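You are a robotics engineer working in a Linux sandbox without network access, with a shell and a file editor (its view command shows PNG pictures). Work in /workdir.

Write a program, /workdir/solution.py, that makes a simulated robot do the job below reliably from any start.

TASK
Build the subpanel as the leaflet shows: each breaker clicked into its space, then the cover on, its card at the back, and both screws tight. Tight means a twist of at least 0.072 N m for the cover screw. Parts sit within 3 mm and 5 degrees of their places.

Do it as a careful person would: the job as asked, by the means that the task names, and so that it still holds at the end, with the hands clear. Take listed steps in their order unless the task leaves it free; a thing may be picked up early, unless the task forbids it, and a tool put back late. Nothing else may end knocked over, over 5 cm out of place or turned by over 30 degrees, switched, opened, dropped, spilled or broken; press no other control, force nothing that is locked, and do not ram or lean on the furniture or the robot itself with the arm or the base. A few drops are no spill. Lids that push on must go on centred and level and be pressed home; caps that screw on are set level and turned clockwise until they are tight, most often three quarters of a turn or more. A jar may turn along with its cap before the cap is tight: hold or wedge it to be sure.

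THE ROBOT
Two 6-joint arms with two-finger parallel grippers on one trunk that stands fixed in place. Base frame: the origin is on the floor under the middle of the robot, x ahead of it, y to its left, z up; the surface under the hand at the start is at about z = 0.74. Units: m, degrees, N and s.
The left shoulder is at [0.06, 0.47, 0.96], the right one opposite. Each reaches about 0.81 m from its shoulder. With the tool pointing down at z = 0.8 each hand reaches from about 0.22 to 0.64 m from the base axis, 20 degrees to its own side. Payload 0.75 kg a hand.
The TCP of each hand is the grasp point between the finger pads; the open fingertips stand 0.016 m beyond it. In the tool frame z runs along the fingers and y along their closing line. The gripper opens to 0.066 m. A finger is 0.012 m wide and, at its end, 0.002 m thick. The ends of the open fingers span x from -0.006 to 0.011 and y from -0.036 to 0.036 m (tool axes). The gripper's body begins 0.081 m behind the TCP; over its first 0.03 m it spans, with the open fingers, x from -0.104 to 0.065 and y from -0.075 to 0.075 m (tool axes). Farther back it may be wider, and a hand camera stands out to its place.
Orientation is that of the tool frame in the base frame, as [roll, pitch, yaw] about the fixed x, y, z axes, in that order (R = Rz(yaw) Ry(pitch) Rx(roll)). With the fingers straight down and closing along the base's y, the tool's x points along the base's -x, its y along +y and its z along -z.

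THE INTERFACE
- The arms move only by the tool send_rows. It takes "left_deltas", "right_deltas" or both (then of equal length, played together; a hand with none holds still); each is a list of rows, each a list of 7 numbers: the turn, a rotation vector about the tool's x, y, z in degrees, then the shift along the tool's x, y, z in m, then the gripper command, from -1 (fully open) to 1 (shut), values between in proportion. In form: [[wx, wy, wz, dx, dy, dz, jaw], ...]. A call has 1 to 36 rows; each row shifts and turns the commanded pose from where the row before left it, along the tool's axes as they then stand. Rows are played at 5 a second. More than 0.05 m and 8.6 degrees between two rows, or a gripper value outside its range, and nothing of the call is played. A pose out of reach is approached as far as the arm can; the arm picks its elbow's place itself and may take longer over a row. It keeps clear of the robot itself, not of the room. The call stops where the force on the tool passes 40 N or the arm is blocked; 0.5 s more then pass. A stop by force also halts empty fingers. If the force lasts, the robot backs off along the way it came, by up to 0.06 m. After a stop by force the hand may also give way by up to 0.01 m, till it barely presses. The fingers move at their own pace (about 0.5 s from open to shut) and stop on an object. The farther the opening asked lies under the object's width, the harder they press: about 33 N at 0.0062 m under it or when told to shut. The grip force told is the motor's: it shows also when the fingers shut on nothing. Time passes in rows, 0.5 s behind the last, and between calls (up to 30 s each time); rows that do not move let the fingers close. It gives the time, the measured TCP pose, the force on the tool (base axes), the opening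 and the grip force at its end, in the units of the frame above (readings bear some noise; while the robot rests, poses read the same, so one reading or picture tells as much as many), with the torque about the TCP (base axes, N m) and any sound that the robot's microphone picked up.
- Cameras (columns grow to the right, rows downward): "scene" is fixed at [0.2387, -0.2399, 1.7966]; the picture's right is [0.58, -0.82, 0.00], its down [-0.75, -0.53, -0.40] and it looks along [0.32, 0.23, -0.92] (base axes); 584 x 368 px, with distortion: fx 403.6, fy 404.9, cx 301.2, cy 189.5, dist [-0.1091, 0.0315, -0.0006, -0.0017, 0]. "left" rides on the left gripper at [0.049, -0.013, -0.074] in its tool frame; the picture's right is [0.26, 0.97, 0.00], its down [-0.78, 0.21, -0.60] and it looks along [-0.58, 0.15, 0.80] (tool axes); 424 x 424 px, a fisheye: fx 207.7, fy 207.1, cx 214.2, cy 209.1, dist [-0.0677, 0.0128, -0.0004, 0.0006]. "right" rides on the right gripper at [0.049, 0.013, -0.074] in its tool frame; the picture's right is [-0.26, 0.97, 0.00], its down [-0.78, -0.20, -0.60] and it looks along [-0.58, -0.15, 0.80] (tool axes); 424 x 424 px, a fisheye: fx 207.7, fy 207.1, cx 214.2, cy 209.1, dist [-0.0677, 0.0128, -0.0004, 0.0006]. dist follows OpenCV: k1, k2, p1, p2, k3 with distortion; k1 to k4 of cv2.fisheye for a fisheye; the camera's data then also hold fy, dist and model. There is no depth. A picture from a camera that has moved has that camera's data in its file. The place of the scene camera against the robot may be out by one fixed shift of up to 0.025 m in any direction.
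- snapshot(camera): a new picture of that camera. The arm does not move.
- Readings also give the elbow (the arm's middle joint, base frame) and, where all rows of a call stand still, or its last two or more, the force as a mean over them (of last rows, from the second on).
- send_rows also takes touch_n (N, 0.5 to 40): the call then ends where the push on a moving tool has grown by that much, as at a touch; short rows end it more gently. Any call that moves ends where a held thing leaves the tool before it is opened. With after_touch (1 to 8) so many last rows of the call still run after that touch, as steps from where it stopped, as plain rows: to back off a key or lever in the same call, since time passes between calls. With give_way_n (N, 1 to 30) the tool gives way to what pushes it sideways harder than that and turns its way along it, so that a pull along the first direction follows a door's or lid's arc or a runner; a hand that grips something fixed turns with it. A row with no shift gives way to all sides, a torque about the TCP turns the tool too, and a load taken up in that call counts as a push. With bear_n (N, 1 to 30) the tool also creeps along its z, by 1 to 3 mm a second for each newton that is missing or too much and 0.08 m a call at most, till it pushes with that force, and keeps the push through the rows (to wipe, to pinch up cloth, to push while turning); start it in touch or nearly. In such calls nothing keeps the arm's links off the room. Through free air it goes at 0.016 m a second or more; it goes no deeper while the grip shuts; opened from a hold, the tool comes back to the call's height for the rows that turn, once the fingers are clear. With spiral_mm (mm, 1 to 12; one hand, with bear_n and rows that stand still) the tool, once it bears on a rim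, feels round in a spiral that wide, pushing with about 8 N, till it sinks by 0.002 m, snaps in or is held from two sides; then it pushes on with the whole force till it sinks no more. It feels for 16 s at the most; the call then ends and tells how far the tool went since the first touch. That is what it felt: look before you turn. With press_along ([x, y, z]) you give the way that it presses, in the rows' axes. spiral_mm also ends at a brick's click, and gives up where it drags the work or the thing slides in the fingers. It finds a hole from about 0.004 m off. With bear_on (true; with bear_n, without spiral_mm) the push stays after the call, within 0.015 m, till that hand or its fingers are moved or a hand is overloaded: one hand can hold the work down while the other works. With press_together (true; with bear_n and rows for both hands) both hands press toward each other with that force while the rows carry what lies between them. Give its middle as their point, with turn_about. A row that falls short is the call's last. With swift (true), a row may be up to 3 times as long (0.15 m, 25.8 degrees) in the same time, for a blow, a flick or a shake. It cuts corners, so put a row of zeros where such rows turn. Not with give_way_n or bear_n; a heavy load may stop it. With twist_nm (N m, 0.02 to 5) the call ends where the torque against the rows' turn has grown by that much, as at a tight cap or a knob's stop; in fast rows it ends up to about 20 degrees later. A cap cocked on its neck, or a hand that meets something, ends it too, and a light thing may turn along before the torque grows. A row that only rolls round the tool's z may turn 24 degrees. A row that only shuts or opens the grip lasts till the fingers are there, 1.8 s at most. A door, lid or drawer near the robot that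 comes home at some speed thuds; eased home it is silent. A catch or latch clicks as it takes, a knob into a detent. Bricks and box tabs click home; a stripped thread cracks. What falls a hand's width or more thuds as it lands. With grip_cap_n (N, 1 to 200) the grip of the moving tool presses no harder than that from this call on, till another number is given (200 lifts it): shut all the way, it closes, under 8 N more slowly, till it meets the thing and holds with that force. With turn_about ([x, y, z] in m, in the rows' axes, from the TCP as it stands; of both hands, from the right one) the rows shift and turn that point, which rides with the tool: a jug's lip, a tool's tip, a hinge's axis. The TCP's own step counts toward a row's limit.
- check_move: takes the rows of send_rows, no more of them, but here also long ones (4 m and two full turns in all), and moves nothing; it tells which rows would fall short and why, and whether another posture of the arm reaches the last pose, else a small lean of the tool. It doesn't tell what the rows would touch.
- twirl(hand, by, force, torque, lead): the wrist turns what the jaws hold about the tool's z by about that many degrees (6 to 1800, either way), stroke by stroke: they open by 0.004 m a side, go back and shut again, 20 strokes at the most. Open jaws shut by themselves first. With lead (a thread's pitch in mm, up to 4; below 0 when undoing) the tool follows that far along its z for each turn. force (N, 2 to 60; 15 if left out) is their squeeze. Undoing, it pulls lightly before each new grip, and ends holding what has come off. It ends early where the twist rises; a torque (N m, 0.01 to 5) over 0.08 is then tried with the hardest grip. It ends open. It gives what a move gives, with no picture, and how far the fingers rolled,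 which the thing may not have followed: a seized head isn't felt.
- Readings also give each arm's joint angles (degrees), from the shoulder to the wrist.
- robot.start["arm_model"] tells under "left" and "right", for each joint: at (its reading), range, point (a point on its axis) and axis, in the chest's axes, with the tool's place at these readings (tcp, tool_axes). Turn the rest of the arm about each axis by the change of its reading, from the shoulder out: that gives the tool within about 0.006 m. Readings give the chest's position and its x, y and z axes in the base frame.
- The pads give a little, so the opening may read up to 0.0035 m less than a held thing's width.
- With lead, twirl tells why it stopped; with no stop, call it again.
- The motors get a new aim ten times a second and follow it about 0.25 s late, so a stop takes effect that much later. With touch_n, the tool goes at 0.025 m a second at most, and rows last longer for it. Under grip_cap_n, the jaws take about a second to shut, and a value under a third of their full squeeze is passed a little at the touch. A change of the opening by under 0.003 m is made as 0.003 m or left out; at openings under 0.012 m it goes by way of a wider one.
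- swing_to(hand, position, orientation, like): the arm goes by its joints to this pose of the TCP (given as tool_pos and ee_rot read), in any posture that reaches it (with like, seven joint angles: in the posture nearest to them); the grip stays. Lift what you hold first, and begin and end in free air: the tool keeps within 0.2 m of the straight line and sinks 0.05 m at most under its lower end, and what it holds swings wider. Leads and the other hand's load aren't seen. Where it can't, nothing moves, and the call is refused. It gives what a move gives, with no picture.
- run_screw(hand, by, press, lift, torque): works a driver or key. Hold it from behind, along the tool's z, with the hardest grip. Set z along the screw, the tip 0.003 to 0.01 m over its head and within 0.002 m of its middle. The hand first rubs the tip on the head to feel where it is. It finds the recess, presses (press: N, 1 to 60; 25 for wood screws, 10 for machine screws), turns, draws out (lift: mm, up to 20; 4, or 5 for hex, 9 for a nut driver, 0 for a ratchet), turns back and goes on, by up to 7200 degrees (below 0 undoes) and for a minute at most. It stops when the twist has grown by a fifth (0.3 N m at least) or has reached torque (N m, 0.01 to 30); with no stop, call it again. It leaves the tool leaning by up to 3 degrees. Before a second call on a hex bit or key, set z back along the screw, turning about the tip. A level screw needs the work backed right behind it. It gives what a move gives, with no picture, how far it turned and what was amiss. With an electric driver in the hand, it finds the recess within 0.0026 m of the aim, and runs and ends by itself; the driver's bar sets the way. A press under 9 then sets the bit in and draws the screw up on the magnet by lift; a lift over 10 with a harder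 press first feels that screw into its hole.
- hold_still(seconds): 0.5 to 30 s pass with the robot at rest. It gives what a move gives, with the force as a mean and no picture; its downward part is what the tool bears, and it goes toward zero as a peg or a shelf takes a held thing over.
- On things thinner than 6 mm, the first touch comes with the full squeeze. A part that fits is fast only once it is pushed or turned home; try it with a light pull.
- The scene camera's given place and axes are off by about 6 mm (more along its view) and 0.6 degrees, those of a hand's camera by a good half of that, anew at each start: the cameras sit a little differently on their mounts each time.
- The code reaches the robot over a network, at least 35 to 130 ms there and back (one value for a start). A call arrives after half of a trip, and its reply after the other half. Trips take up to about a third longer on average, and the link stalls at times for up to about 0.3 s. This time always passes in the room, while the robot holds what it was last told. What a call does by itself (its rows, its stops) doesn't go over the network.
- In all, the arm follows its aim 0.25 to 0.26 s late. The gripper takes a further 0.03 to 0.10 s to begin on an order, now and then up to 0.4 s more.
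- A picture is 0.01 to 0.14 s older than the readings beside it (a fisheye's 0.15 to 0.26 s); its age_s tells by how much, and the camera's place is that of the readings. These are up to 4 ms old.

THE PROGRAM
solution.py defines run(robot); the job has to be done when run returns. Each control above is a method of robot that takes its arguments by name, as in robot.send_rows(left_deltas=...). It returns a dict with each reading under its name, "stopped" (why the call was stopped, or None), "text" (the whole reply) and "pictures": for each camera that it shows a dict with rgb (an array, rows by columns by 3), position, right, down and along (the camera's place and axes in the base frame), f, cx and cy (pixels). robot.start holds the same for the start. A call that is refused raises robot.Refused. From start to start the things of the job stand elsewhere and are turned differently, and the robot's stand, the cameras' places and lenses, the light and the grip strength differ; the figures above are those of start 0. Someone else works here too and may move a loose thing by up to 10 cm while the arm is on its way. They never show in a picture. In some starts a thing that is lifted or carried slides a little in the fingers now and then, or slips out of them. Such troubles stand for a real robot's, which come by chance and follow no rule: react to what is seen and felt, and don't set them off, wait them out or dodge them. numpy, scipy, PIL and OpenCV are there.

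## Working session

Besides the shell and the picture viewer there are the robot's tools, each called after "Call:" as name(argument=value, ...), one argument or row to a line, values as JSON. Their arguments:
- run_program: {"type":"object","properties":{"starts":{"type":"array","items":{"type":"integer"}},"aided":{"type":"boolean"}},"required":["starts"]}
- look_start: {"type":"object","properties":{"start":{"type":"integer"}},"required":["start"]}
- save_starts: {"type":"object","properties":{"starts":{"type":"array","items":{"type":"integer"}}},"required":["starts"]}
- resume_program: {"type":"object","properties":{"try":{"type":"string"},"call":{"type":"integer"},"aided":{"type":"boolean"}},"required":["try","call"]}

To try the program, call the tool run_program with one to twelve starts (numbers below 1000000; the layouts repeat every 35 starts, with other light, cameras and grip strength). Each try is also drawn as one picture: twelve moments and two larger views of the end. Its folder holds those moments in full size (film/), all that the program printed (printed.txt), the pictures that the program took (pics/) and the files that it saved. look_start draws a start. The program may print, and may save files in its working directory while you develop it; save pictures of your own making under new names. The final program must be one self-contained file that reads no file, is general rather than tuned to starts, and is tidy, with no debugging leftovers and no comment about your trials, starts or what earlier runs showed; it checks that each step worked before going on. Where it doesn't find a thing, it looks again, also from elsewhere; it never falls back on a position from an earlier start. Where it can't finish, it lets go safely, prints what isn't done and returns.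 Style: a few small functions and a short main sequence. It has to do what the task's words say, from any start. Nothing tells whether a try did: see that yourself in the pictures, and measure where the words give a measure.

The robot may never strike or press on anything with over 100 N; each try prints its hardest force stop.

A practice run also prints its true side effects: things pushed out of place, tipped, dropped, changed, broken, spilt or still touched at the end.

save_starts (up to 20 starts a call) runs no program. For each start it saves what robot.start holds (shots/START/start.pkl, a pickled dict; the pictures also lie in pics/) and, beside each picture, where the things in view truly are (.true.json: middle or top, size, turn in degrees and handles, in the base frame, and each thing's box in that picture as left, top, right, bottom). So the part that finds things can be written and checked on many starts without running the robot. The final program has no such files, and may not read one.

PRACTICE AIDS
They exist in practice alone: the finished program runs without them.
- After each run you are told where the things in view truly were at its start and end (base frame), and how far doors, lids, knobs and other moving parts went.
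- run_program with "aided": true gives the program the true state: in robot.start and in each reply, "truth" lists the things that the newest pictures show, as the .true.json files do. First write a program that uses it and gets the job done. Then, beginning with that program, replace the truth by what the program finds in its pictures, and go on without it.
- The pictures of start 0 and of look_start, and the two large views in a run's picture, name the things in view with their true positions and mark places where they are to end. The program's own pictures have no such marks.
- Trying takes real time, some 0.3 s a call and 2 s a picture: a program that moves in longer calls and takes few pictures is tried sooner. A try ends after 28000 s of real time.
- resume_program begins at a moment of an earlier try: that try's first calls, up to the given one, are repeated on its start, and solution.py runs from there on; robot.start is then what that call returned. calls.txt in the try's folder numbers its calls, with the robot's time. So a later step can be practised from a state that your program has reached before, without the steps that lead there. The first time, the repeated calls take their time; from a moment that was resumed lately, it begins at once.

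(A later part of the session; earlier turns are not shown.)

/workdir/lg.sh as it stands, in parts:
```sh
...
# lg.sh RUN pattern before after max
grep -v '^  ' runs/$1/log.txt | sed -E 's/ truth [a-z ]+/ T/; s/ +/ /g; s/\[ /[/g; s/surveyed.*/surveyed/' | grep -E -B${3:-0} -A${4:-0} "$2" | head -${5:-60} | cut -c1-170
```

```bash
cd /workdir; for s in 12 5 19 21; do echo == $s; ls runs/035_start$s | grep -E "cp_(cover|in)|survey" | tr '\n' ' '; echo; n=$(grep -n "CHECKPOINT cover" runs/035_start$s/log.txt | cut -d: -f1); tail -n +$n runs/035_start$s/log.txt | sed -E 's/ truth [a-z ]+/ T/; s/ +/ /g; s/\[ /[/g; s/ [0-9]+s\]/]/; s/array//g' | grep -E "CHECKP|SETB|surveyed|drawn|taken|!!" | cut -c1-330 | head -9; done
```

```text
== 12
cp_cover.pkl cp_in-1.pkl survey0.pkl survey1.pkl survey2.pkl survey3.pkl survey4.pkl survey5.pkl 
[841] CHECKPOINT cover
[853] taken screw 0.0078 [-0.8 -0.2 -1.4 0. 0.3 0. ]
[880] CHECKPOINT in-1
[880] SETBACK no screw can be taken
[967] surveyed ('box', ([0.326, -0.085, 0.789])) ('leaflet', ([0.833, -0.094, 0.874])) ('driver', ([0.278, -0.57 , 0.755])) ('stand', ([0.042, 0. , 0.78 ])) ('holder', ([0.6 , -0.377, 0.75 ])) ('screw', ([0.723, -0.387, 0.744]))
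[967] SETBACK no screw can be taken
[1054] surveyed ('box', ([0.326, -0.085, 0.789])) ('leaflet', ([0.832, -0.094, 0.874])) ('driver', ([0.279, -0.57 , 0.755])) ('stand', ([0.042, 0. , 0.78 ])) ('holder', ([0.601, -0.377, 0.75 ])) ('screw', ([0.724, -0.387, 0.744]))
[1054] SETBACK no screw can be taken
[1141] surveyed ('box', ([0.326, -0.085, 0.789])) ('leaflet', ([0.833, -0.093, 0.874])) ('driver', ([0.279, -0.57 , 0.755])) ('stand', ([0.042, 0. , 0.78 ])) ('holder', ([0.601, -0.377, 0.75 ])) ('screw', ([0.724, -0.388, 0.744]))
== 5
cp_cover.pkl cp_in-1.pkl survey0.pkl survey1.pkl survey2.pkl survey3.pkl survey4.pkl 
[778] CHECKPOINT cover
[787] taken screw 0.0076 [-2.8 -0.8 -0.9 0. 0.3 -0.2]
[812] taken screw 0.0078 [-1.1 0.2 -1.9 0.1 0.2 0.1]
[827] CHECKPOINT in-1
[827] SETBACK no screw can be taken
[914] surveyed ('box', ([0.321, -0.087, 0.789])) ('leaflet', ([0.834, -0.113, 0.874])) ('stand', ([0.042, 0. , 0.78 ])) ('holder', ([0.595, -0.388, 0.75 ])) ('screw', ([0.686, -0.372, 0.744]))
[914] SETBACK no screw can be taken
[1001] surveyed ('box', ([0.321, -0.087, 0.788])) ('leaflet', ([0.833, -0.112, 0.875])) ('stand', ([0.042, 0. , 0.78 ])) ('holder', ([0.594, -0.388, 0.75 ])) ('screw', ([0.685, -0.372, 0.744]))
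[1001] SETBACK no screw can be taken
== 19
cp_cover.pkl cp_in-1.pkl survey0.pkl survey1.pkl survey2.pkl survey3.pkl survey4.pkl survey5.pkl 
[784] CHECKPOINT cover
[793] taken screw 0.008 [-1.4 -0.1 -0.3 0.2 -0.2 0.1]
[818] taken screw 0.008 [1.1 0.2 0.1 -0. -0.2 0.2]
[871] CHECKPOINT in-1
[871] SETBACK no screw can be taken
[958] surveyed ('box', ([0.318, -0.097, 0.788])) ('leaflet', ([0.857, -0.21 , 0.874])) ('driver', ([0.275, -0.57 , 0.755])) ('stand', ([0.042, 0. , 0.78 ])) ('holder', ([0.611, -0.498, 0.75 ])) ('screw', ([0.621, -0.481, 0.76 ]))
[958] SETBACK no screw can be taken
[1045] surveyed ('box', ([0.318, -0.097, 0.788])) ('leaflet', ([0.856, -0.208, 0.874])) ('driver', ([0.275, -0.57 , 0.755])) ('stand', ([0.042, 0. , 0.78 ])) ('holder', ([0.611, -0.498, 0.75 ])) ('screw', ([0.622, -0.482, 0.76 ]))
[1045] SETBACK no screw can be taken
== 21
cp_cover.pkl cp_in-1.pkl survey0.pkl survey1.pkl survey2.pkl survey3.pkl 
[620] CHECKPOINT cover
[631] taken screw 0.0074 [3.6 0.5 1.2 0.1 -0.7 0. ]
[656] taken screw 0.0077 [1. 0.2 0.2 0. -0.2 0.2]
[676] CHECKPOINT in-1
[676] SETBACK no screw can be taken
[763] surveyed ('box', ([0.319, -0.078, 0.788])) ('leaflet', ([0.853, -0.084, 0.873])) ('driver', ([0.273, -0.573, 0.755])) ('stand', ([0.042, 0. , 0.78 ])) ('holder', ([0.55 , -0.389, 0.75 ])) ('screw', ([0.546, -0.368, 0.76 ]))
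[763] SETBACK no screw can be taken
[850] surveyed ('box', ([0.319, -0.078, 0.789])) ('leaflet', ([0.853, -0.082, 0.874])) ('driver', ([0.275, -0.572, 0.755])) ('stand', ([0.042, 0. , 0.78 ])) ('holder', ([0.55 , -0.389, 0.75 ])) ('screw', ([0.546, -0.368, 0.76 ]))
[850] SETBACK no screw can be taken
```

```bash
cd /workdir; wc -l src/*.py; cat build.py; cat solution.py
```

```text
   194 src/a_geom.py
   157 src/b_arm.py
   113 src/c_calib.py
   151 src/d_shapes.py
    84 src/e_fit.py
   225 src/f_find.py
   175 src/g_plan.py
   255 src/h_act.py
   165 src/i_arrange.py
    76 src/j_breakers.py
   136 src/k_cover.py
   126 src/l_screws.py
   239 src/m_driver.py
     7 src/z_dev.py
  2103 total
import glob,sys
src=''.join(open(f).read() for f in sorted(glob.glob('/workdir/src/*.py')))
open('/workdir/S.py','w').write(src)
import sys; sys.path.insert(0,'/workdir')
from dev import *
import dev,os
def screws(shop,tag):
    for side in (-1,1):
        s=Thing('screw',SCREW,shop.one('box').pose@hole(side))
        for v in look_round(shop,s.middle,.13,1):
            note(shop,v,s,tag);log([(t['centre'],t['yaw']) for t in dev.R.truth if t['name'] in('cover screw','panel cover')])
@guarded
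def run(robot):
    shop=restore('035_start'+os.getcwd().split('start')[-1]+'/cp_in1')
    push_box(shop)
    for side in (-1,1): run_down(shop,side)
    screws(shop,'fingers')
    checkpoint(shop,'down')
    tighten_screws(shop)
    checkpoint(shop,'tight')
    screws(shop,'driver')
```

```bash
cd /workdir; cat dev.py; cat ed.py; cat ll.sh; cat src/z_dev.py
```

```text
"""dev harness: logging, checkpoints, resume"""
import S,pickle,os,time,traceback,copy
from S import *
np.set_printoptions(precision=4,suppress=True,linewidth=200)
MM=np.array([1000,1000,1000,1,1,1])
class Counting:
    def __init__(s,r): s._r=r;s.n=0;s.start=r.start;s.Refused=r.Refused;s.t=0;s.truth=[];s.seen={}
    def __getattr__(s,k):
        f=getattr(s._r,k)
        def g(**a):
            s.n+=1;r=f(**a);s.t=r.get('t',s.t)
            pickle.dump((s.n,k,a,{x:y for x,y in r.items() if x not in('pictures','truth')},[(x.hand,x.command) for x in ARMS]),TR);TR.flush()
            if k=='snapshot': s.truth=r.get('truth',[]);s.seen.update({(t['name'],tuple(t['centre'])):t for t in s.truth})
            elif r.get('stopped') or 'heard' in r['text'] or 'out of reach' in r['text']:
                log('   !!',k,r.get('stopped') or '',*[l[:150] for l in r['text'].split('\n') if 'heard' in l or 'out of reach' in l])
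            return r
        return g
ARMS=[];TR=None;R=None;LOG=None;VS=None;NV=0
def log(*a): print(f'[{R.n} {R.t:.0f}s]',*a,file=LOG,flush=True)
def g1(A,B): return (gap(A,B)*MM).round(1)
def note(shop,view,thing,tag,value='',before=None,pose=None):
    global NV
    pose=thing.pose if pose is None and thing is not None else pose;ex=[]
    if view is not None:
        v=copy.copy(view);v.__dict__.pop('tones',0);v.__dict__.pop('clear',0)
        v.tag=f'{NV} {tag} {thing.name if thing else ""}';v.things=([thing.at(thing.pose)] if thing else [])+[o.at(o.pose) for o in shop.things if o is not thing];v.truth=R.truth
        v.things=[(t.name,t.pose,None if t.solid in S.SOLIDS.values() or t.name in('screw','holder','stand') else t.solid.parts) for t in v.things]
        pickle.dump(v,VS);VS.flush();ex.append(f'v{NV}');NV+=1
        if thing is not None and R.truth:
            t=min(R.truth,key=lambda t:norm(t['centre']-thing.middle));ex.append(f"truth {t['name']} {((t['centre']-thing.middle)*1e3).round(1)} tilt {t['tilt']}")
    log(tag,thing.name if thing else '',np.round(value,4) if not isinstance(value,str) else value,'' if before is None else g1(before,pose),*ex)
NS=0
def keep(views,shop):
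    global NS
    W=[copy.copy(v) for v in views]
    for v in W: v.__dict__.pop('tones',0);v.__dict__.pop('clear',0)
    pickle.dump((W,{a.hand:a.mount for a in shop.arms},{a.hand:a.error for a in shop.arms},list(R.seen.values()),shop.things,shop.kit),open(f'survey{NS}.pkl','wb'));NS+=1;R.seen={}
    ARMS[:]=shop.arms
def checkpoint(shop,tag):
    for a in shop.arms: a.robot=None
    pickle.dump((R.n,shop),open(f'cp_{tag}.pkl','wb'));log('CHECKPOINT',tag)
    for a in shop.arms: a.robot=R
def restore(path):
    n,shop=pickle.load(open(f'/workdir/runs/{path}.pkl','rb'))
    for a in shop.arms: a.robot=R
    for t in shop.things+shop.kit:
        for s in list(S.SOLIDS.values())+[S.SCREW,S.HOLDER,S.STAND]:
            if len(s.parts)==len(t.solid.parts) and [p for p,_ in s.parts]==[p for p,_ in t.solid.parts]: t.solid=s
    ARMS[:]=shop.arms
    if 'screws' not in shop.__dict__: shop.screws={s:'entered' if s in shop.entered else 'loose' for s in (-1,1)}
    for a in shop.arms: a.read(a.reply);a.__dict__.setdefault('carried',());a.__dict__.setdefault('swivelled',False)
    return shop
def begin(robot):
    global R,LOG,VS,TR
    TR=open('trace.pk','wb')
    R=Counting(robot);LOG=open('log.txt','w');VS=open('views.pk','wb');S.note=note;S.checkpoint=checkpoint;S.log=log;S.keep=keep
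    return R
def guarded(f):
    def run(robot):
        try: f(begin(robot))
        except Exception as e: log(traceback.format_exc());print('EXC',repr(e)[:200])
        print('calls',R.n,'t',round(R.t),'cpu',round(time.process_time()))
    return run
def sub(f,a,b,c=1):
    f='/workdir/src/'+f if '/' not in f and f[1]=='_' else f
    s=open(f).read(); assert s.count(a)>=1,(f,a); assert c==0 or s.count(a)==1,(f,a,s.count(a)); open(f,'w').write(s.replace(a,b))
def span(f,a,b,new):
    """replace from a up to (not including) b; b=None: to the end"""
    f='/workdir/src/'+f; s=open(f).read(); i=s.index(a); j=len(s) if b is None else s.index(b,i+1); open(f,'w').write(s[:i]+new+s[j:])
#!/bin/bash
# ll.sh RUN excludepattern n : compact tail of a log
sed -E 's/ truth [a-z ]+/ T/; s/ +/ /g; s/\[ /[/g; s/ [0-9]+s\]/]/; s/; the commanded pose.*//; s/surveyed.*/surveyed/; s/send_rows stopped in//' runs/$1/log.txt | grep -v -E "$2" | cut -c1-200 | tail -$3


# ---- development only
def note(*a): pass
def log(*a): pass
def checkpoint(*a): pass
def keep(*a): pass
```

```bash
cd /workdir; cat src/a_geom.py src/b_arm.py src/c_calib.py
```

```text
import collections
import contextlib
import copy
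import functools
import itertools

import cv2
import numpy as np
from scipy.spatial import ConvexHull
from scipy.spatial.transform import Rotation

inv, norm = np.linalg.inv, np.linalg.norm
X, Y, Z = np.eye(3)
BENCH = 0.74
HANDS = ("left", "right")


# ---------------------------------------------------------------- frames

def rot(axis, degrees):
    x, y, z = axis
    c, s = np.cos(np.radians(degrees)), np.sin(np.radians(degrees))
    cross = np.array([[0, -z, y], [z, 0, -x], [-y, x, 0]])
    return np.eye(3) + s * cross + (1 - c) * cross @ cross


def turn(vector):
    """The rotation for a rotation vector in degrees."""
    angle = norm(vector)
    return rot(np.asarray(vector) / angle, angle) if angle > 1e-9 else np.eye(3)


def rotvec(R):
    return Rotation.from_matrix(R[:3, :3]).as_rotvec(degrees=True)


def frame(R=np.eye(3), p=(0, 0, 0)):
    M = np.eye(4)
    M[:3, :3], M[:3, 3] = R, p
    return M


def shift(x, y, z):
    return frame(p=(x, y, z))


def apply(M, points):
    return np.asarray(points) @ M[:3, :3].T + M[:3, 3]


def unit(v):
    return v / norm(v, axis=-1, keepdims=True)


def wrap(degrees):
    return (degrees + 180) % 360 - 180


def heading(v):
    return np.degrees(np.arctan2(v[1], v[0]))


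def gap(A, B):
    """Shift (m) and turn (degrees) that take frame A to frame B, in base axes."""
    return np.r_[B[:3, 3] - A[:3, 3], rotvec(B[:3, :3] @ A[:3, :3].T)]


def lifted(M, height):
    return shift(0, 0, height) @ M


def levelled(M, height):
    return frame(rot(Z, heading(M[:3, 0])), [*M[:2, 3], height])


def nudged(M, step):
    return frame(turn(step[3:]) @ M[:3, :3], M[:3, 3] + step[:3])


# ---------------------------------------------------------------- arm kinematics

SHOULDER = {"left": np.array([0.06, 0.47, 0.96]), "right": np.array([0.06, -0.47, 0.96])}
UPPER, FORE, WRIST = np.array([0.0595, 0, 0.3]), 0.3, 0.1997
DOWN = np.diag([-1.0, 1.0, -1.0])


def links(hand, q):
    """Elbow, wrist and tool frame for six joint angles."""
    R = rot(Z, q[0]) @ rot(Y, q[1])
    elbow = SHOULDER[hand] + R @ UPPER
    R = R @ rot(Y, q[2])
    wrist = elbow + FORE * R[:, 2]
    R = R @ rot(Z, q[3]) @ rot(Y, q[4]) @ rot(Z, q[5])
    return elbow, wrist, frame(R, wrist + WRIST * R[:, 2])


def forward(hand, q):
    return links(hand, q)[2]


def stretch(hand, M):
    return norm(M[:3, 3] - WRIST * M[:3, 2] - SHOULDER[hand])


def inverse(hand, M):
    """Joint angles for a tool frame, elbow up and wrist bent downward."""
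    w = M[:3, 3] - WRIST * M[:3, 2] - SHOULDER[hand]
    upper, offset = norm(UPPER), np.arctan2(UPPER[0], UPPER[2])
    bend = np.arccos(np.clip((w @ w - upper ** 2 - FORE ** 2) / (2 * upper * FORE), -1, 1))
    lift = np.arctan2(norm(w[:2]), w[2]) - np.arctan2(FORE * np.sin(bend), upper + FORE * np.cos(bend))
    q = np.array([heading(w), np.degrees(lift - offset), np.degrees(bend + offset)])
    R = (rot(Z, q[0]) @ rot(Y, q[1] + q[2])).T @ M[:3, :3]
    return np.r_[q, heading(R[:, 2]), np.degrees(np.arccos(np.clip(R[2, 2], -1, 1))),
                 heading([-R[2, 0], R[2, 1]])]


def pointing(hand, p, lean=0, side=0, roll=0):
    """A tool frame at p that points down, leaning away from the shoulder and sideways."""
    away = heading(np.asarray(p) - SHOULDER[hand])
    return frame(rot(Z, away) @ rot(Y, -lean) @ rot(X, side) @ DOWN @ rot(Z, roll), p)


# ---------------------------------------------------------------- pictures

class View:
    """A hand camera's picture with the camera's frame (x right, y down, z along the view)."""

    def __init__(self, picture, hand, q, opening):
        self.rgb, self.hand, self.q, self.opening = picture["rgb"], hand, q, opening
        self.focal = np.array([picture["f"], picture["fy"]])
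        self.centre = np.array([picture["cx"], picture["cy"]])
        self.dist = picture["dist"]
        self.camera = self.tool = None

    def tones(self):
        """The picture's tones, balanced so that its wood looks as usual."""
        wood = self.rgb[wooden(self.rgb)]
        usual = wood[wood.sum(1) >= np.median(wood.sum(1))] if len(wood) > 2000 else [PAINTS["wood"]]
        return tone(self.rgb * (PAINTS["wood"] / np.median(usual, axis=0)))

    def clear(self):
        """Where the picture shows the room and not the hand."""
        rays = self.rays(np.stack(np.meshgrid(*[np.arange(1.5, n, 4) for n in self.rgb.shape[1::-1]]), -1))
        clear = trace(self, rays.reshape(-1, 3), [])[1].reshape(rays.shape[:2]) != HIDDEN
        return cv2.resize(cv2.erode(clear.astype(np.uint8), np.ones((3, 3))), self.rgb.shape[1::-1])

    def metal(self):
        """How much less warm than the wood around it each pixel is, from 0 to 1."""
        rgb = cv2.GaussianBlur(self.rgb, (0, 0), 0.6).astype(np.float32)
        warmth = (rgb[..., 0] - rgb[..., 2]) / (rgb.sum(-1) + 10)
        usual = cv2.medianBlur(np.uint8(np.clip(warmth * 500, 10, 255)), 41) / 500
        return np.float32(np.clip((0.85 - warmth / usual) / 0.5, 0, 1))

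    def bent(self, angle):
        k, a2 = self.dist, angle * angle
        return 1 + a2 * (k[0] + a2 * (k[1] + a2 * (k[2] + a2 * k[3])))

    def pixels(self, points):
        c = (points - self.camera[:3, 3]) @ self.camera[:3, :3]
        r = np.hypot(c[..., 0], c[..., 1]) + 1e-12
        angle = np.arctan2(r, c[..., 2])
        scale = angle * self.bent(np.minimum(angle, 1.5)) / r
        return c[..., :2] * scale[..., None] * self.focal + self.centre

    def rays(self, pixels):
        xy = (pixels - self.centre) / self.focal
        r = angle = norm(xy, axis=-1, keepdims=True) + 1e-12
        for _ in range(8):
            angle = r / self.bent(angle)
        return np.concatenate([xy / r * np.sin(angle), np.cos(angle)], -1) @ self.camera[:3, :3].T

    def on_plane(self, pixels, height):
        d = self.rays(pixels)
        return self.camera[:3, 3] + d * (height - self.camera[2, 3]) / np.minimum(d[..., 2:], -1e-3)


def camera_frame(picture):
    axes = np.array([picture["right"], picture["down"], picture["along"]]).T
    return frame(Rotation.from_matrix(axes).as_matrix(), picture["position"])


def sample(image, pixels, method=cv2.INTER_LINEAR):
    uv = np.asarray(pixels, np.float32)
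    values = cv2.remap(image, uv.reshape(-1, uv.shape[-2] if uv.ndim > 2 else 1, 2), None, method)
    return values.reshape(uv.shape[:-1] + image.shape[2:])


def grid(x0, x1, y0, y1, cell, height=BENCH):
    x, y = np.meshgrid(np.arange(x0, x1, cell), np.arange(y0, y1, cell), indexing="ij")
    return np.stack([x, y, np.full_like(x, height)], -1)



# ---------------------------------------------------------------- arm control

OPEN = 0.066
POSE_WEIGHT = np.array([1000, 1000, 700, 0.5, 0.5, 0.6])
LIFT, ROLL = np.eye(6)[[1, 5]]
JOINT_SETS = np.array(list(itertools.product((0.0, 1.0), repeat=6)))[1:]
COMPLIANCE = np.array([0.3, 0.16, 0.14, 1.0, 1.0, 1.0])
JOINT_JUMP = np.array([0.06, 0.12, 0.14, 0.17, 0.25, 0.2])


def read_pose(reply, hand):
    angles = Rotation.from_euler("xyz", reply[hand + "_ee_rot"], degrees=True)
    return frame(angles.as_matrix(), reply[hand + "_tool_pos"])


def read_joints(reply, hand):
    return inverse(hand, read_pose(reply, hand))


def lag(hand, q, side, load):
    """How far a joint's command has to lead it, against gravity and friction, when it turns to that side."""
    elbow, wrist, tool = links(hand, q)
    out = rot(Z, q[0])[:, 0]
    masses = np.array([0.3 * SHOULDER[hand] + 0.7 * elbow, 0.45 * elbow + 0.55 * wrist,
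                       wrist + 0.075 * tool[:3, 2]]) @ out
    shoulder = np.array([7.5, 7.5, 7.5 + 2 * load]) @ (masses - SHOULDER[hand] @ out)
    forearm = 7.5 * np.sum(masses[1:] - elbow @ out)
    sag = np.array([0, -0.18 * shoulder, -0.12 * forearm, 0, 0, 0])
    return sag + side * np.array([0.2, 0.54 + 0.085 * abs(shoulder), 0.48, 0.26, 0.28, 0.24])


def between(A, B, step=0.01, degrees=3):
    """Frames on the straight way from A to B."""
    way = gap(A, B)
    count = int(max(norm(way[:3]) / step, norm(way[3:]) / degrees)) + 1
    return [nudged(A, way * k / count) for k in range(1, count + 1)]


class Arm:
    """One arm: `tool` is its true tool frame, `q` its joints as read and `command` what its motors were told."""

    def __init__(self, robot, hand):
        self.robot, self.hand, self.jaw, self.load, self.snaps, self.holding = robot, hand, -1.0, 0.0, 0, None
        self.mount = inv(read_pose(robot.start, hand)) @ camera_frame(robot.start["pictures"][hand])
        self.error, self.bias, self.side = np.zeros(12), np.zeros(6), np.ones(6)
        self.read(robot.start)
        self.command, self.unsure, self.parked, self.blocked = self.q, True, False, []
        self.carried, self.swivelled = (), False

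    def read(self, reply):
        self.reply = reply
        self.snaps += "snap" in reply["text"]
        self.q = read_joints(reply, self.hand)
        self.opening = reply[self.hand + "_width"]
        self.force = np.array(reply[self.hand + "_contact_force"])
        self.twist = -read_pose(reply, self.hand)[:3, 2] @ reply[self.hand + "_torque"]

    @property
    def tool(self):
        return forward(self.hand, self.q + self.error[:6])

    def joints_for(self, M):
        return inverse(self.hand, M) - self.error[:6]

    def sync(self):
        """Sets the command outright, after a call that has changed it by an unknown amount."""
        self.command, self.unsure = self.q + lag(self.hand, self.q, self.side, self.load) + self.bias, False
        M = forward(self.hand, self.command)
        angles = Rotation.from_matrix(M[:3, :3]).as_euler("xyz", degrees=True)
        mirror = [-1, 1, 1, 1, -1, 1, -1] if self.hand == "left" else 1
        self.read(self.robot.swing_to(hand=self.hand, position=M[:3, 3].tolist(), orientation=angles.tolist(),
                                      like=(np.insert(self.command, 2, 0) * mirror).tolist()))

    def send(self, commands, **options):
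        """Plays joint commands as rows; False if the call was stopped."""
        rows, last = [], forward(self.hand, self.command)
        for q in commands:
            for M in between(last, forward(self.hand, q), 0.048, 8.4):
                step, last = inv(last) @ M, M
                rows.append((np.r_[rotvec(step), step[:3, 3], self.jaw].tolist(), M))
        for first in range(0, len(rows), 36):
            steps, frames = zip(*rows[first:first + 36])
            self.read(self.robot.send_rows(**{self.hand + "_deltas": list(steps)}, **options))
            self.command = inverse(self.hand, frames[-1])
            if self.reply["stopped"] or "out of reach" in self.reply["text"]:
                self.command = self.q + lag(self.hand, self.q, self.side, self.load) + self.bias
                self.unsure = True
                return False
        return True

    def follow(self, path, extra=0.0, free=True, **options):
        """Takes the joints along a path. In free air it also learns what is left of their lag."""
        commands, at, run = [self.command], self.q.copy(), np.zeros(6)
        for q in path:
            moving = abs(q - at) > 0.04
            side = np.where(moving, np.sign(q - at), self.side)
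            run = run * (side == self.side) + moving * abs(q - at)
            at, self.side = np.where(moving, q, at), side
            commands.append(np.where(moving, q + lag(self.hand, q, side, self.load) + self.bias + extra, commands[-1]))
        done = self.send(commands[1:] + commands[-1:] * 2, **options)
        if done and free:
            self.bias += np.where(run > 0.5, 0.45, 0) * np.clip(at - self.q, -1, 1)
        return done

    def line(self, M, step=0.01, **options):
        return self.follow([self.joints_for(F) for F in between(self.tool, M, step, 300 * step)], **options)

    def jacobian(self, point=np.eye(4)):
        """The shift (m) and turn of a point on the tool for a degree of each joint."""
        moved = [forward(self.hand, self.q + self.error[:6] + step) for step in np.eye(6) * 0.01]
        return np.array([gap(self.tool @ point, M @ point) for M in moved]).T * 100

    def press(self, path, force):
        """Aims at tool frames one after the other while it leans on with a force."""
        torque, commands, last = np.degrees(force @ self.jacobian()[:3]), [], self.q
        for M in path:
            q = self.joints_for(M)
            side = np.where(abs(q - last) > 0.1, np.sign(q - last), np.clip(torque, -1, 1))
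            commands.append(q + lag(self.hand, q, side, self.load) + self.bias + COMPLIANCE * torque)
            last = q
        return self.send(commands + commands[-1:] * 2)

    def settle(self, M, within=0.8, tries=8, point=np.eye(4), weight=np.diag(POSE_WEIGHT), sets=JOINT_SETS):
        """Brings the tool to within so many mm of a frame, turning as few of the sticky joints as will do."""
        extra = np.zeros(6)
        for _ in range(tries):
            miss = weight @ gap(self.tool @ point, M @ point)
            if norm(miss[:2]) < within and abs(miss[2]) < 1.5 * within and norm(miss[3:]) < max(0.8, within / 2):
                break
            J = weight @ self.jacobian(point)
            steps = np.linalg.pinv(J * sets[:, None, :]) @ miss
            cost = ((steps @ J.T - miss) ** 2).sum(1) + sets @ (JOINT_JUMP * norm(J, axis=0)) ** 2
            goal = self.q + steps[cost.argmin()]
            self.follow([goal], extra, free=False)
            extra += 0.6 * (goal - self.q) * sets[cost.argmin()]
        return norm(gap(self.tool, M)[:3]) * 1000

    def grip(self, opening, **options):
        self.jaw = 1 - 2 * opening / OPEN
        self.send([self.command] * 2, **options)
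        return self.opening

    def picture(self):
        return self.robot.snapshot(camera=self.hand)["pictures"][self.hand]

    def view(self, picture):
        view = View(picture, self.hand, inverse(self.hand, camera_frame(picture) @ inv(self.mount)), self.opening)
        posed(view, self.mount, self.error)
        return view

    def rest(self):
        self.send([self.command] * 3)

    def look(self):
        return self.view(self.picture())

# ---------------------------------------------------------------- calibration on the bench's grain

AREA = (0.22, 0.90, -0.72, 0.62)


def wooden(rgb):
    r, g, b = np.moveaxis(cv2.GaussianBlur(rgb, (0, 0), 1.0).astype(np.float32) + 1, -1, 0)
    return (r > 1.2 * b) & (g > 1.1 * b) & (r < 1.6 * g) & (r > 35)


def grain(view, cell):
    """The bench as this view shows it from above: fine contrast, and where that is bare wood."""
    points = grid(*AREA, cell).astype(np.float32)
    uv = view.pixels(points)
    rgb = sample(view.rgb, uv, cv2.INTER_CUBIC)
    away = points - view.camera[:3, 3]
    near = np.hypot(away[..., 0], away[..., 1]) < -1.5 * away[..., 2]
    wood = cv2.morphologyEx(wooden(rgb).astype(np.uint8), cv2.MORPH_CLOSE, np.ones((5, 5)))
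    wood &= near & (norm(uv - view.centre, axis=-1) < 203)
    wood = cv2.erode(wood, np.ones((7, 7))).astype(np.float32)
    grey = np.log(rgb.sum(-1, dtype=np.float32) + 20)
    smooth = cv2.GaussianBlur(grey * wood, (0, 0), 4) / (cv2.GaussianBlur(wood, (0, 0), 4) + 1e-3)
    return (cv2.GaussianBlur(grey, (0, 0), 0.8) - smooth) * wood, wood


def matched_patches(first, second, reach, step, half=18):
    """Yields a patch's cell in the first map, its cell in the second and the match's weight."""
    edge = half + reach
    both = cv2.blur(first[1] * second[1], (2 * half, 2 * half))
    for i, j in np.argwhere(both[edge:-edge:step, edge:-edge:step] > 0.8) * step + edge:
        score = cv2.matchTemplate(second[0][i - edge:i + edge + 1, j - edge:j + edge + 1],
                                  first[0][i - half:i + half + 1, j - half:j + half + 1],
                                  cv2.TM_CCORR_NORMED)
        a, b = np.unravel_index(score.argmax(), score.shape)
        if score[a, b] < 0.6 or min(a, b) == 0 or max(a, b) == 2 * reach:
            continue
        n = score[a - 1:a + 2, b - 1:b + 2].astype(float)
        mixed = (n[0, 2] + n[2, 0] - n[2, 2] - n[0, 0]) / 4
        bend = np.array([[2 * n[1, 1] - n[2, 1] - n[0, 1], mixed], [mixed, 2 * n[1, 1] - n[1, 2] - n[1, 0]]])
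        sharp, axes = np.linalg.eigh(bend)
        if sharp[0] > 1e-4:
            fine = np.linalg.solve(bend, [n[2, 1] - n[0, 1], n[1, 2] - n[1, 0]]) / 2
            if norm(fine) < 2:
                yield (i, j), fine + (i + a - reach, j + b - reach), (axes * np.sqrt(sharp / 0.1)).T


def grain_matches(views, cell, reach, step):
    """Pairs of rays, in their cameras' axes, that meet on the bench."""
    maps = [grain(view, cell) for view in views]
    found = []
    for i, j in itertools.combinations(range(len(views)), 2):
        for a, b, weight in matched_patches(maps[i], maps[j], reach, step):
            ends = [np.array([AREA[0] + u * cell, AREA[2] + v * cell, BENCH]) for u, v in (a, b)]
            found.append((i, j, apply(inv(views[i].camera), ends[0]), apply(inv(views[j].camera), ends[1]),
                          weight / cell))
    return [np.array(column) for column in zip(*found)]


def bench_hits(cameras, rays):
    """Where rays meet the bench, and how that moves with a camera's shift and turn."""
    d = np.einsum("nij,nj->ni", cameras[:, :3, :3], rays)
    v = d * ((BENCH - cameras[:, 2, 3]) / d[:, 2])[:, None]
    slide = np.eye(3) - d[:, :, None] / d[:, 2, None, None] * Z
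    swing = np.radians(np.cross(np.eye(3), v[:, None, :]).transpose(0, 2, 1))
    return (cameras[:, :3, 3] + v)[:, :2], np.concatenate([slide, slide @ swing], 2)[:, :2]


def posed(view, mount, error):
    """Sets a view's frames from six joint offsets and the mount's shift and turn."""
    view.tool = forward(view.hand, view.q + error[:6])
    view.camera = view.tool @ nudged(mount, error[6:])
    return view.camera


def fit_errors(views, mounts, errors, matches, spread):
    """Refines both arms' errors; each view may also stray a little on its own."""
    first, second, rays1, rays2, weight = matches
    count = 24 + 6 * len(views)
    expected = np.r_[np.tile([3.0] * 6 + [0.003] * 3 + [0.4] * 3, 2),
                     np.tile([0.0003] * 3 + [0.08] * 3, len(views))]
    x = np.r_[errors["left"], errors["right"], np.zeros(count - 24)]
    for tolerance in spread * np.array([10, 7, 5, 3, 2, 1.5, 1, 1, 1]):
        cameras, chain = [], np.zeros((len(views), 6, count))
        for n, view in enumerate(views):
            at = 12 * HANDS.index(view.hand)
            camera = posed(view, mounts[view.hand], x[at:at + 12])
            for k, step in enumerate(np.eye(12) * 1e-4):
                chain[n, :, at + k] = gap(camera, posed(view, mounts[view.hand], x[at:at + 12] + step)) * 1e4
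            chain[n, :, 24 + 6 * n:30 + 6 * n] = np.eye(6)
            cameras.append(nudged(camera, x[24 + 6 * n:30 + 6 * n]))
        cameras = np.array(cameras)
        (p1, move1), (p2, move2) = bench_hits(cameras[first], rays1), bench_hits(cameras[second], rays2)
        miss = np.einsum("nij,nj->ni", weight, p1 - p2)
        trust = 1 / (1 + (miss ** 2).sum(1) / tolerance ** 2) / tolerance
        J = (weight @ (move1 @ chain[first] - move2 @ chain[second]) * trust[:, None, None]).reshape(-1, count)
        x -= np.linalg.solve(J.T @ J + np.diag(expected ** -2.0),
                             J.T @ (miss * trust[:, None]).ravel() + x / expected ** 2)
    errors.update(left=x[:12], right=x[12:24])
    agreeing = norm(miss, axis=1) < 2 * spread
    return np.bincount(np.r_[first[agreeing], second[agreeing]], minlength=len(views))


def calibrate(views, mounts, errors):
    """Finds the joint offsets and camera mounts; returns each view's count of agreeing matches."""
    for cell, reach, step, spread in ((0.002, 24, 16, 1), (0.002, 8, 16, 0.5), (0.00125, 4, 24, 0.4)):
        for view in views:
            posed(view, mounts[view.hand], errors[view.hand])
        support = fit_errors(views, mounts, errors, grain_matches(views, cell, reach, step), spread)
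    for view in views:
        posed(view, mounts[view.hand], errors[view.hand])
    return support
```

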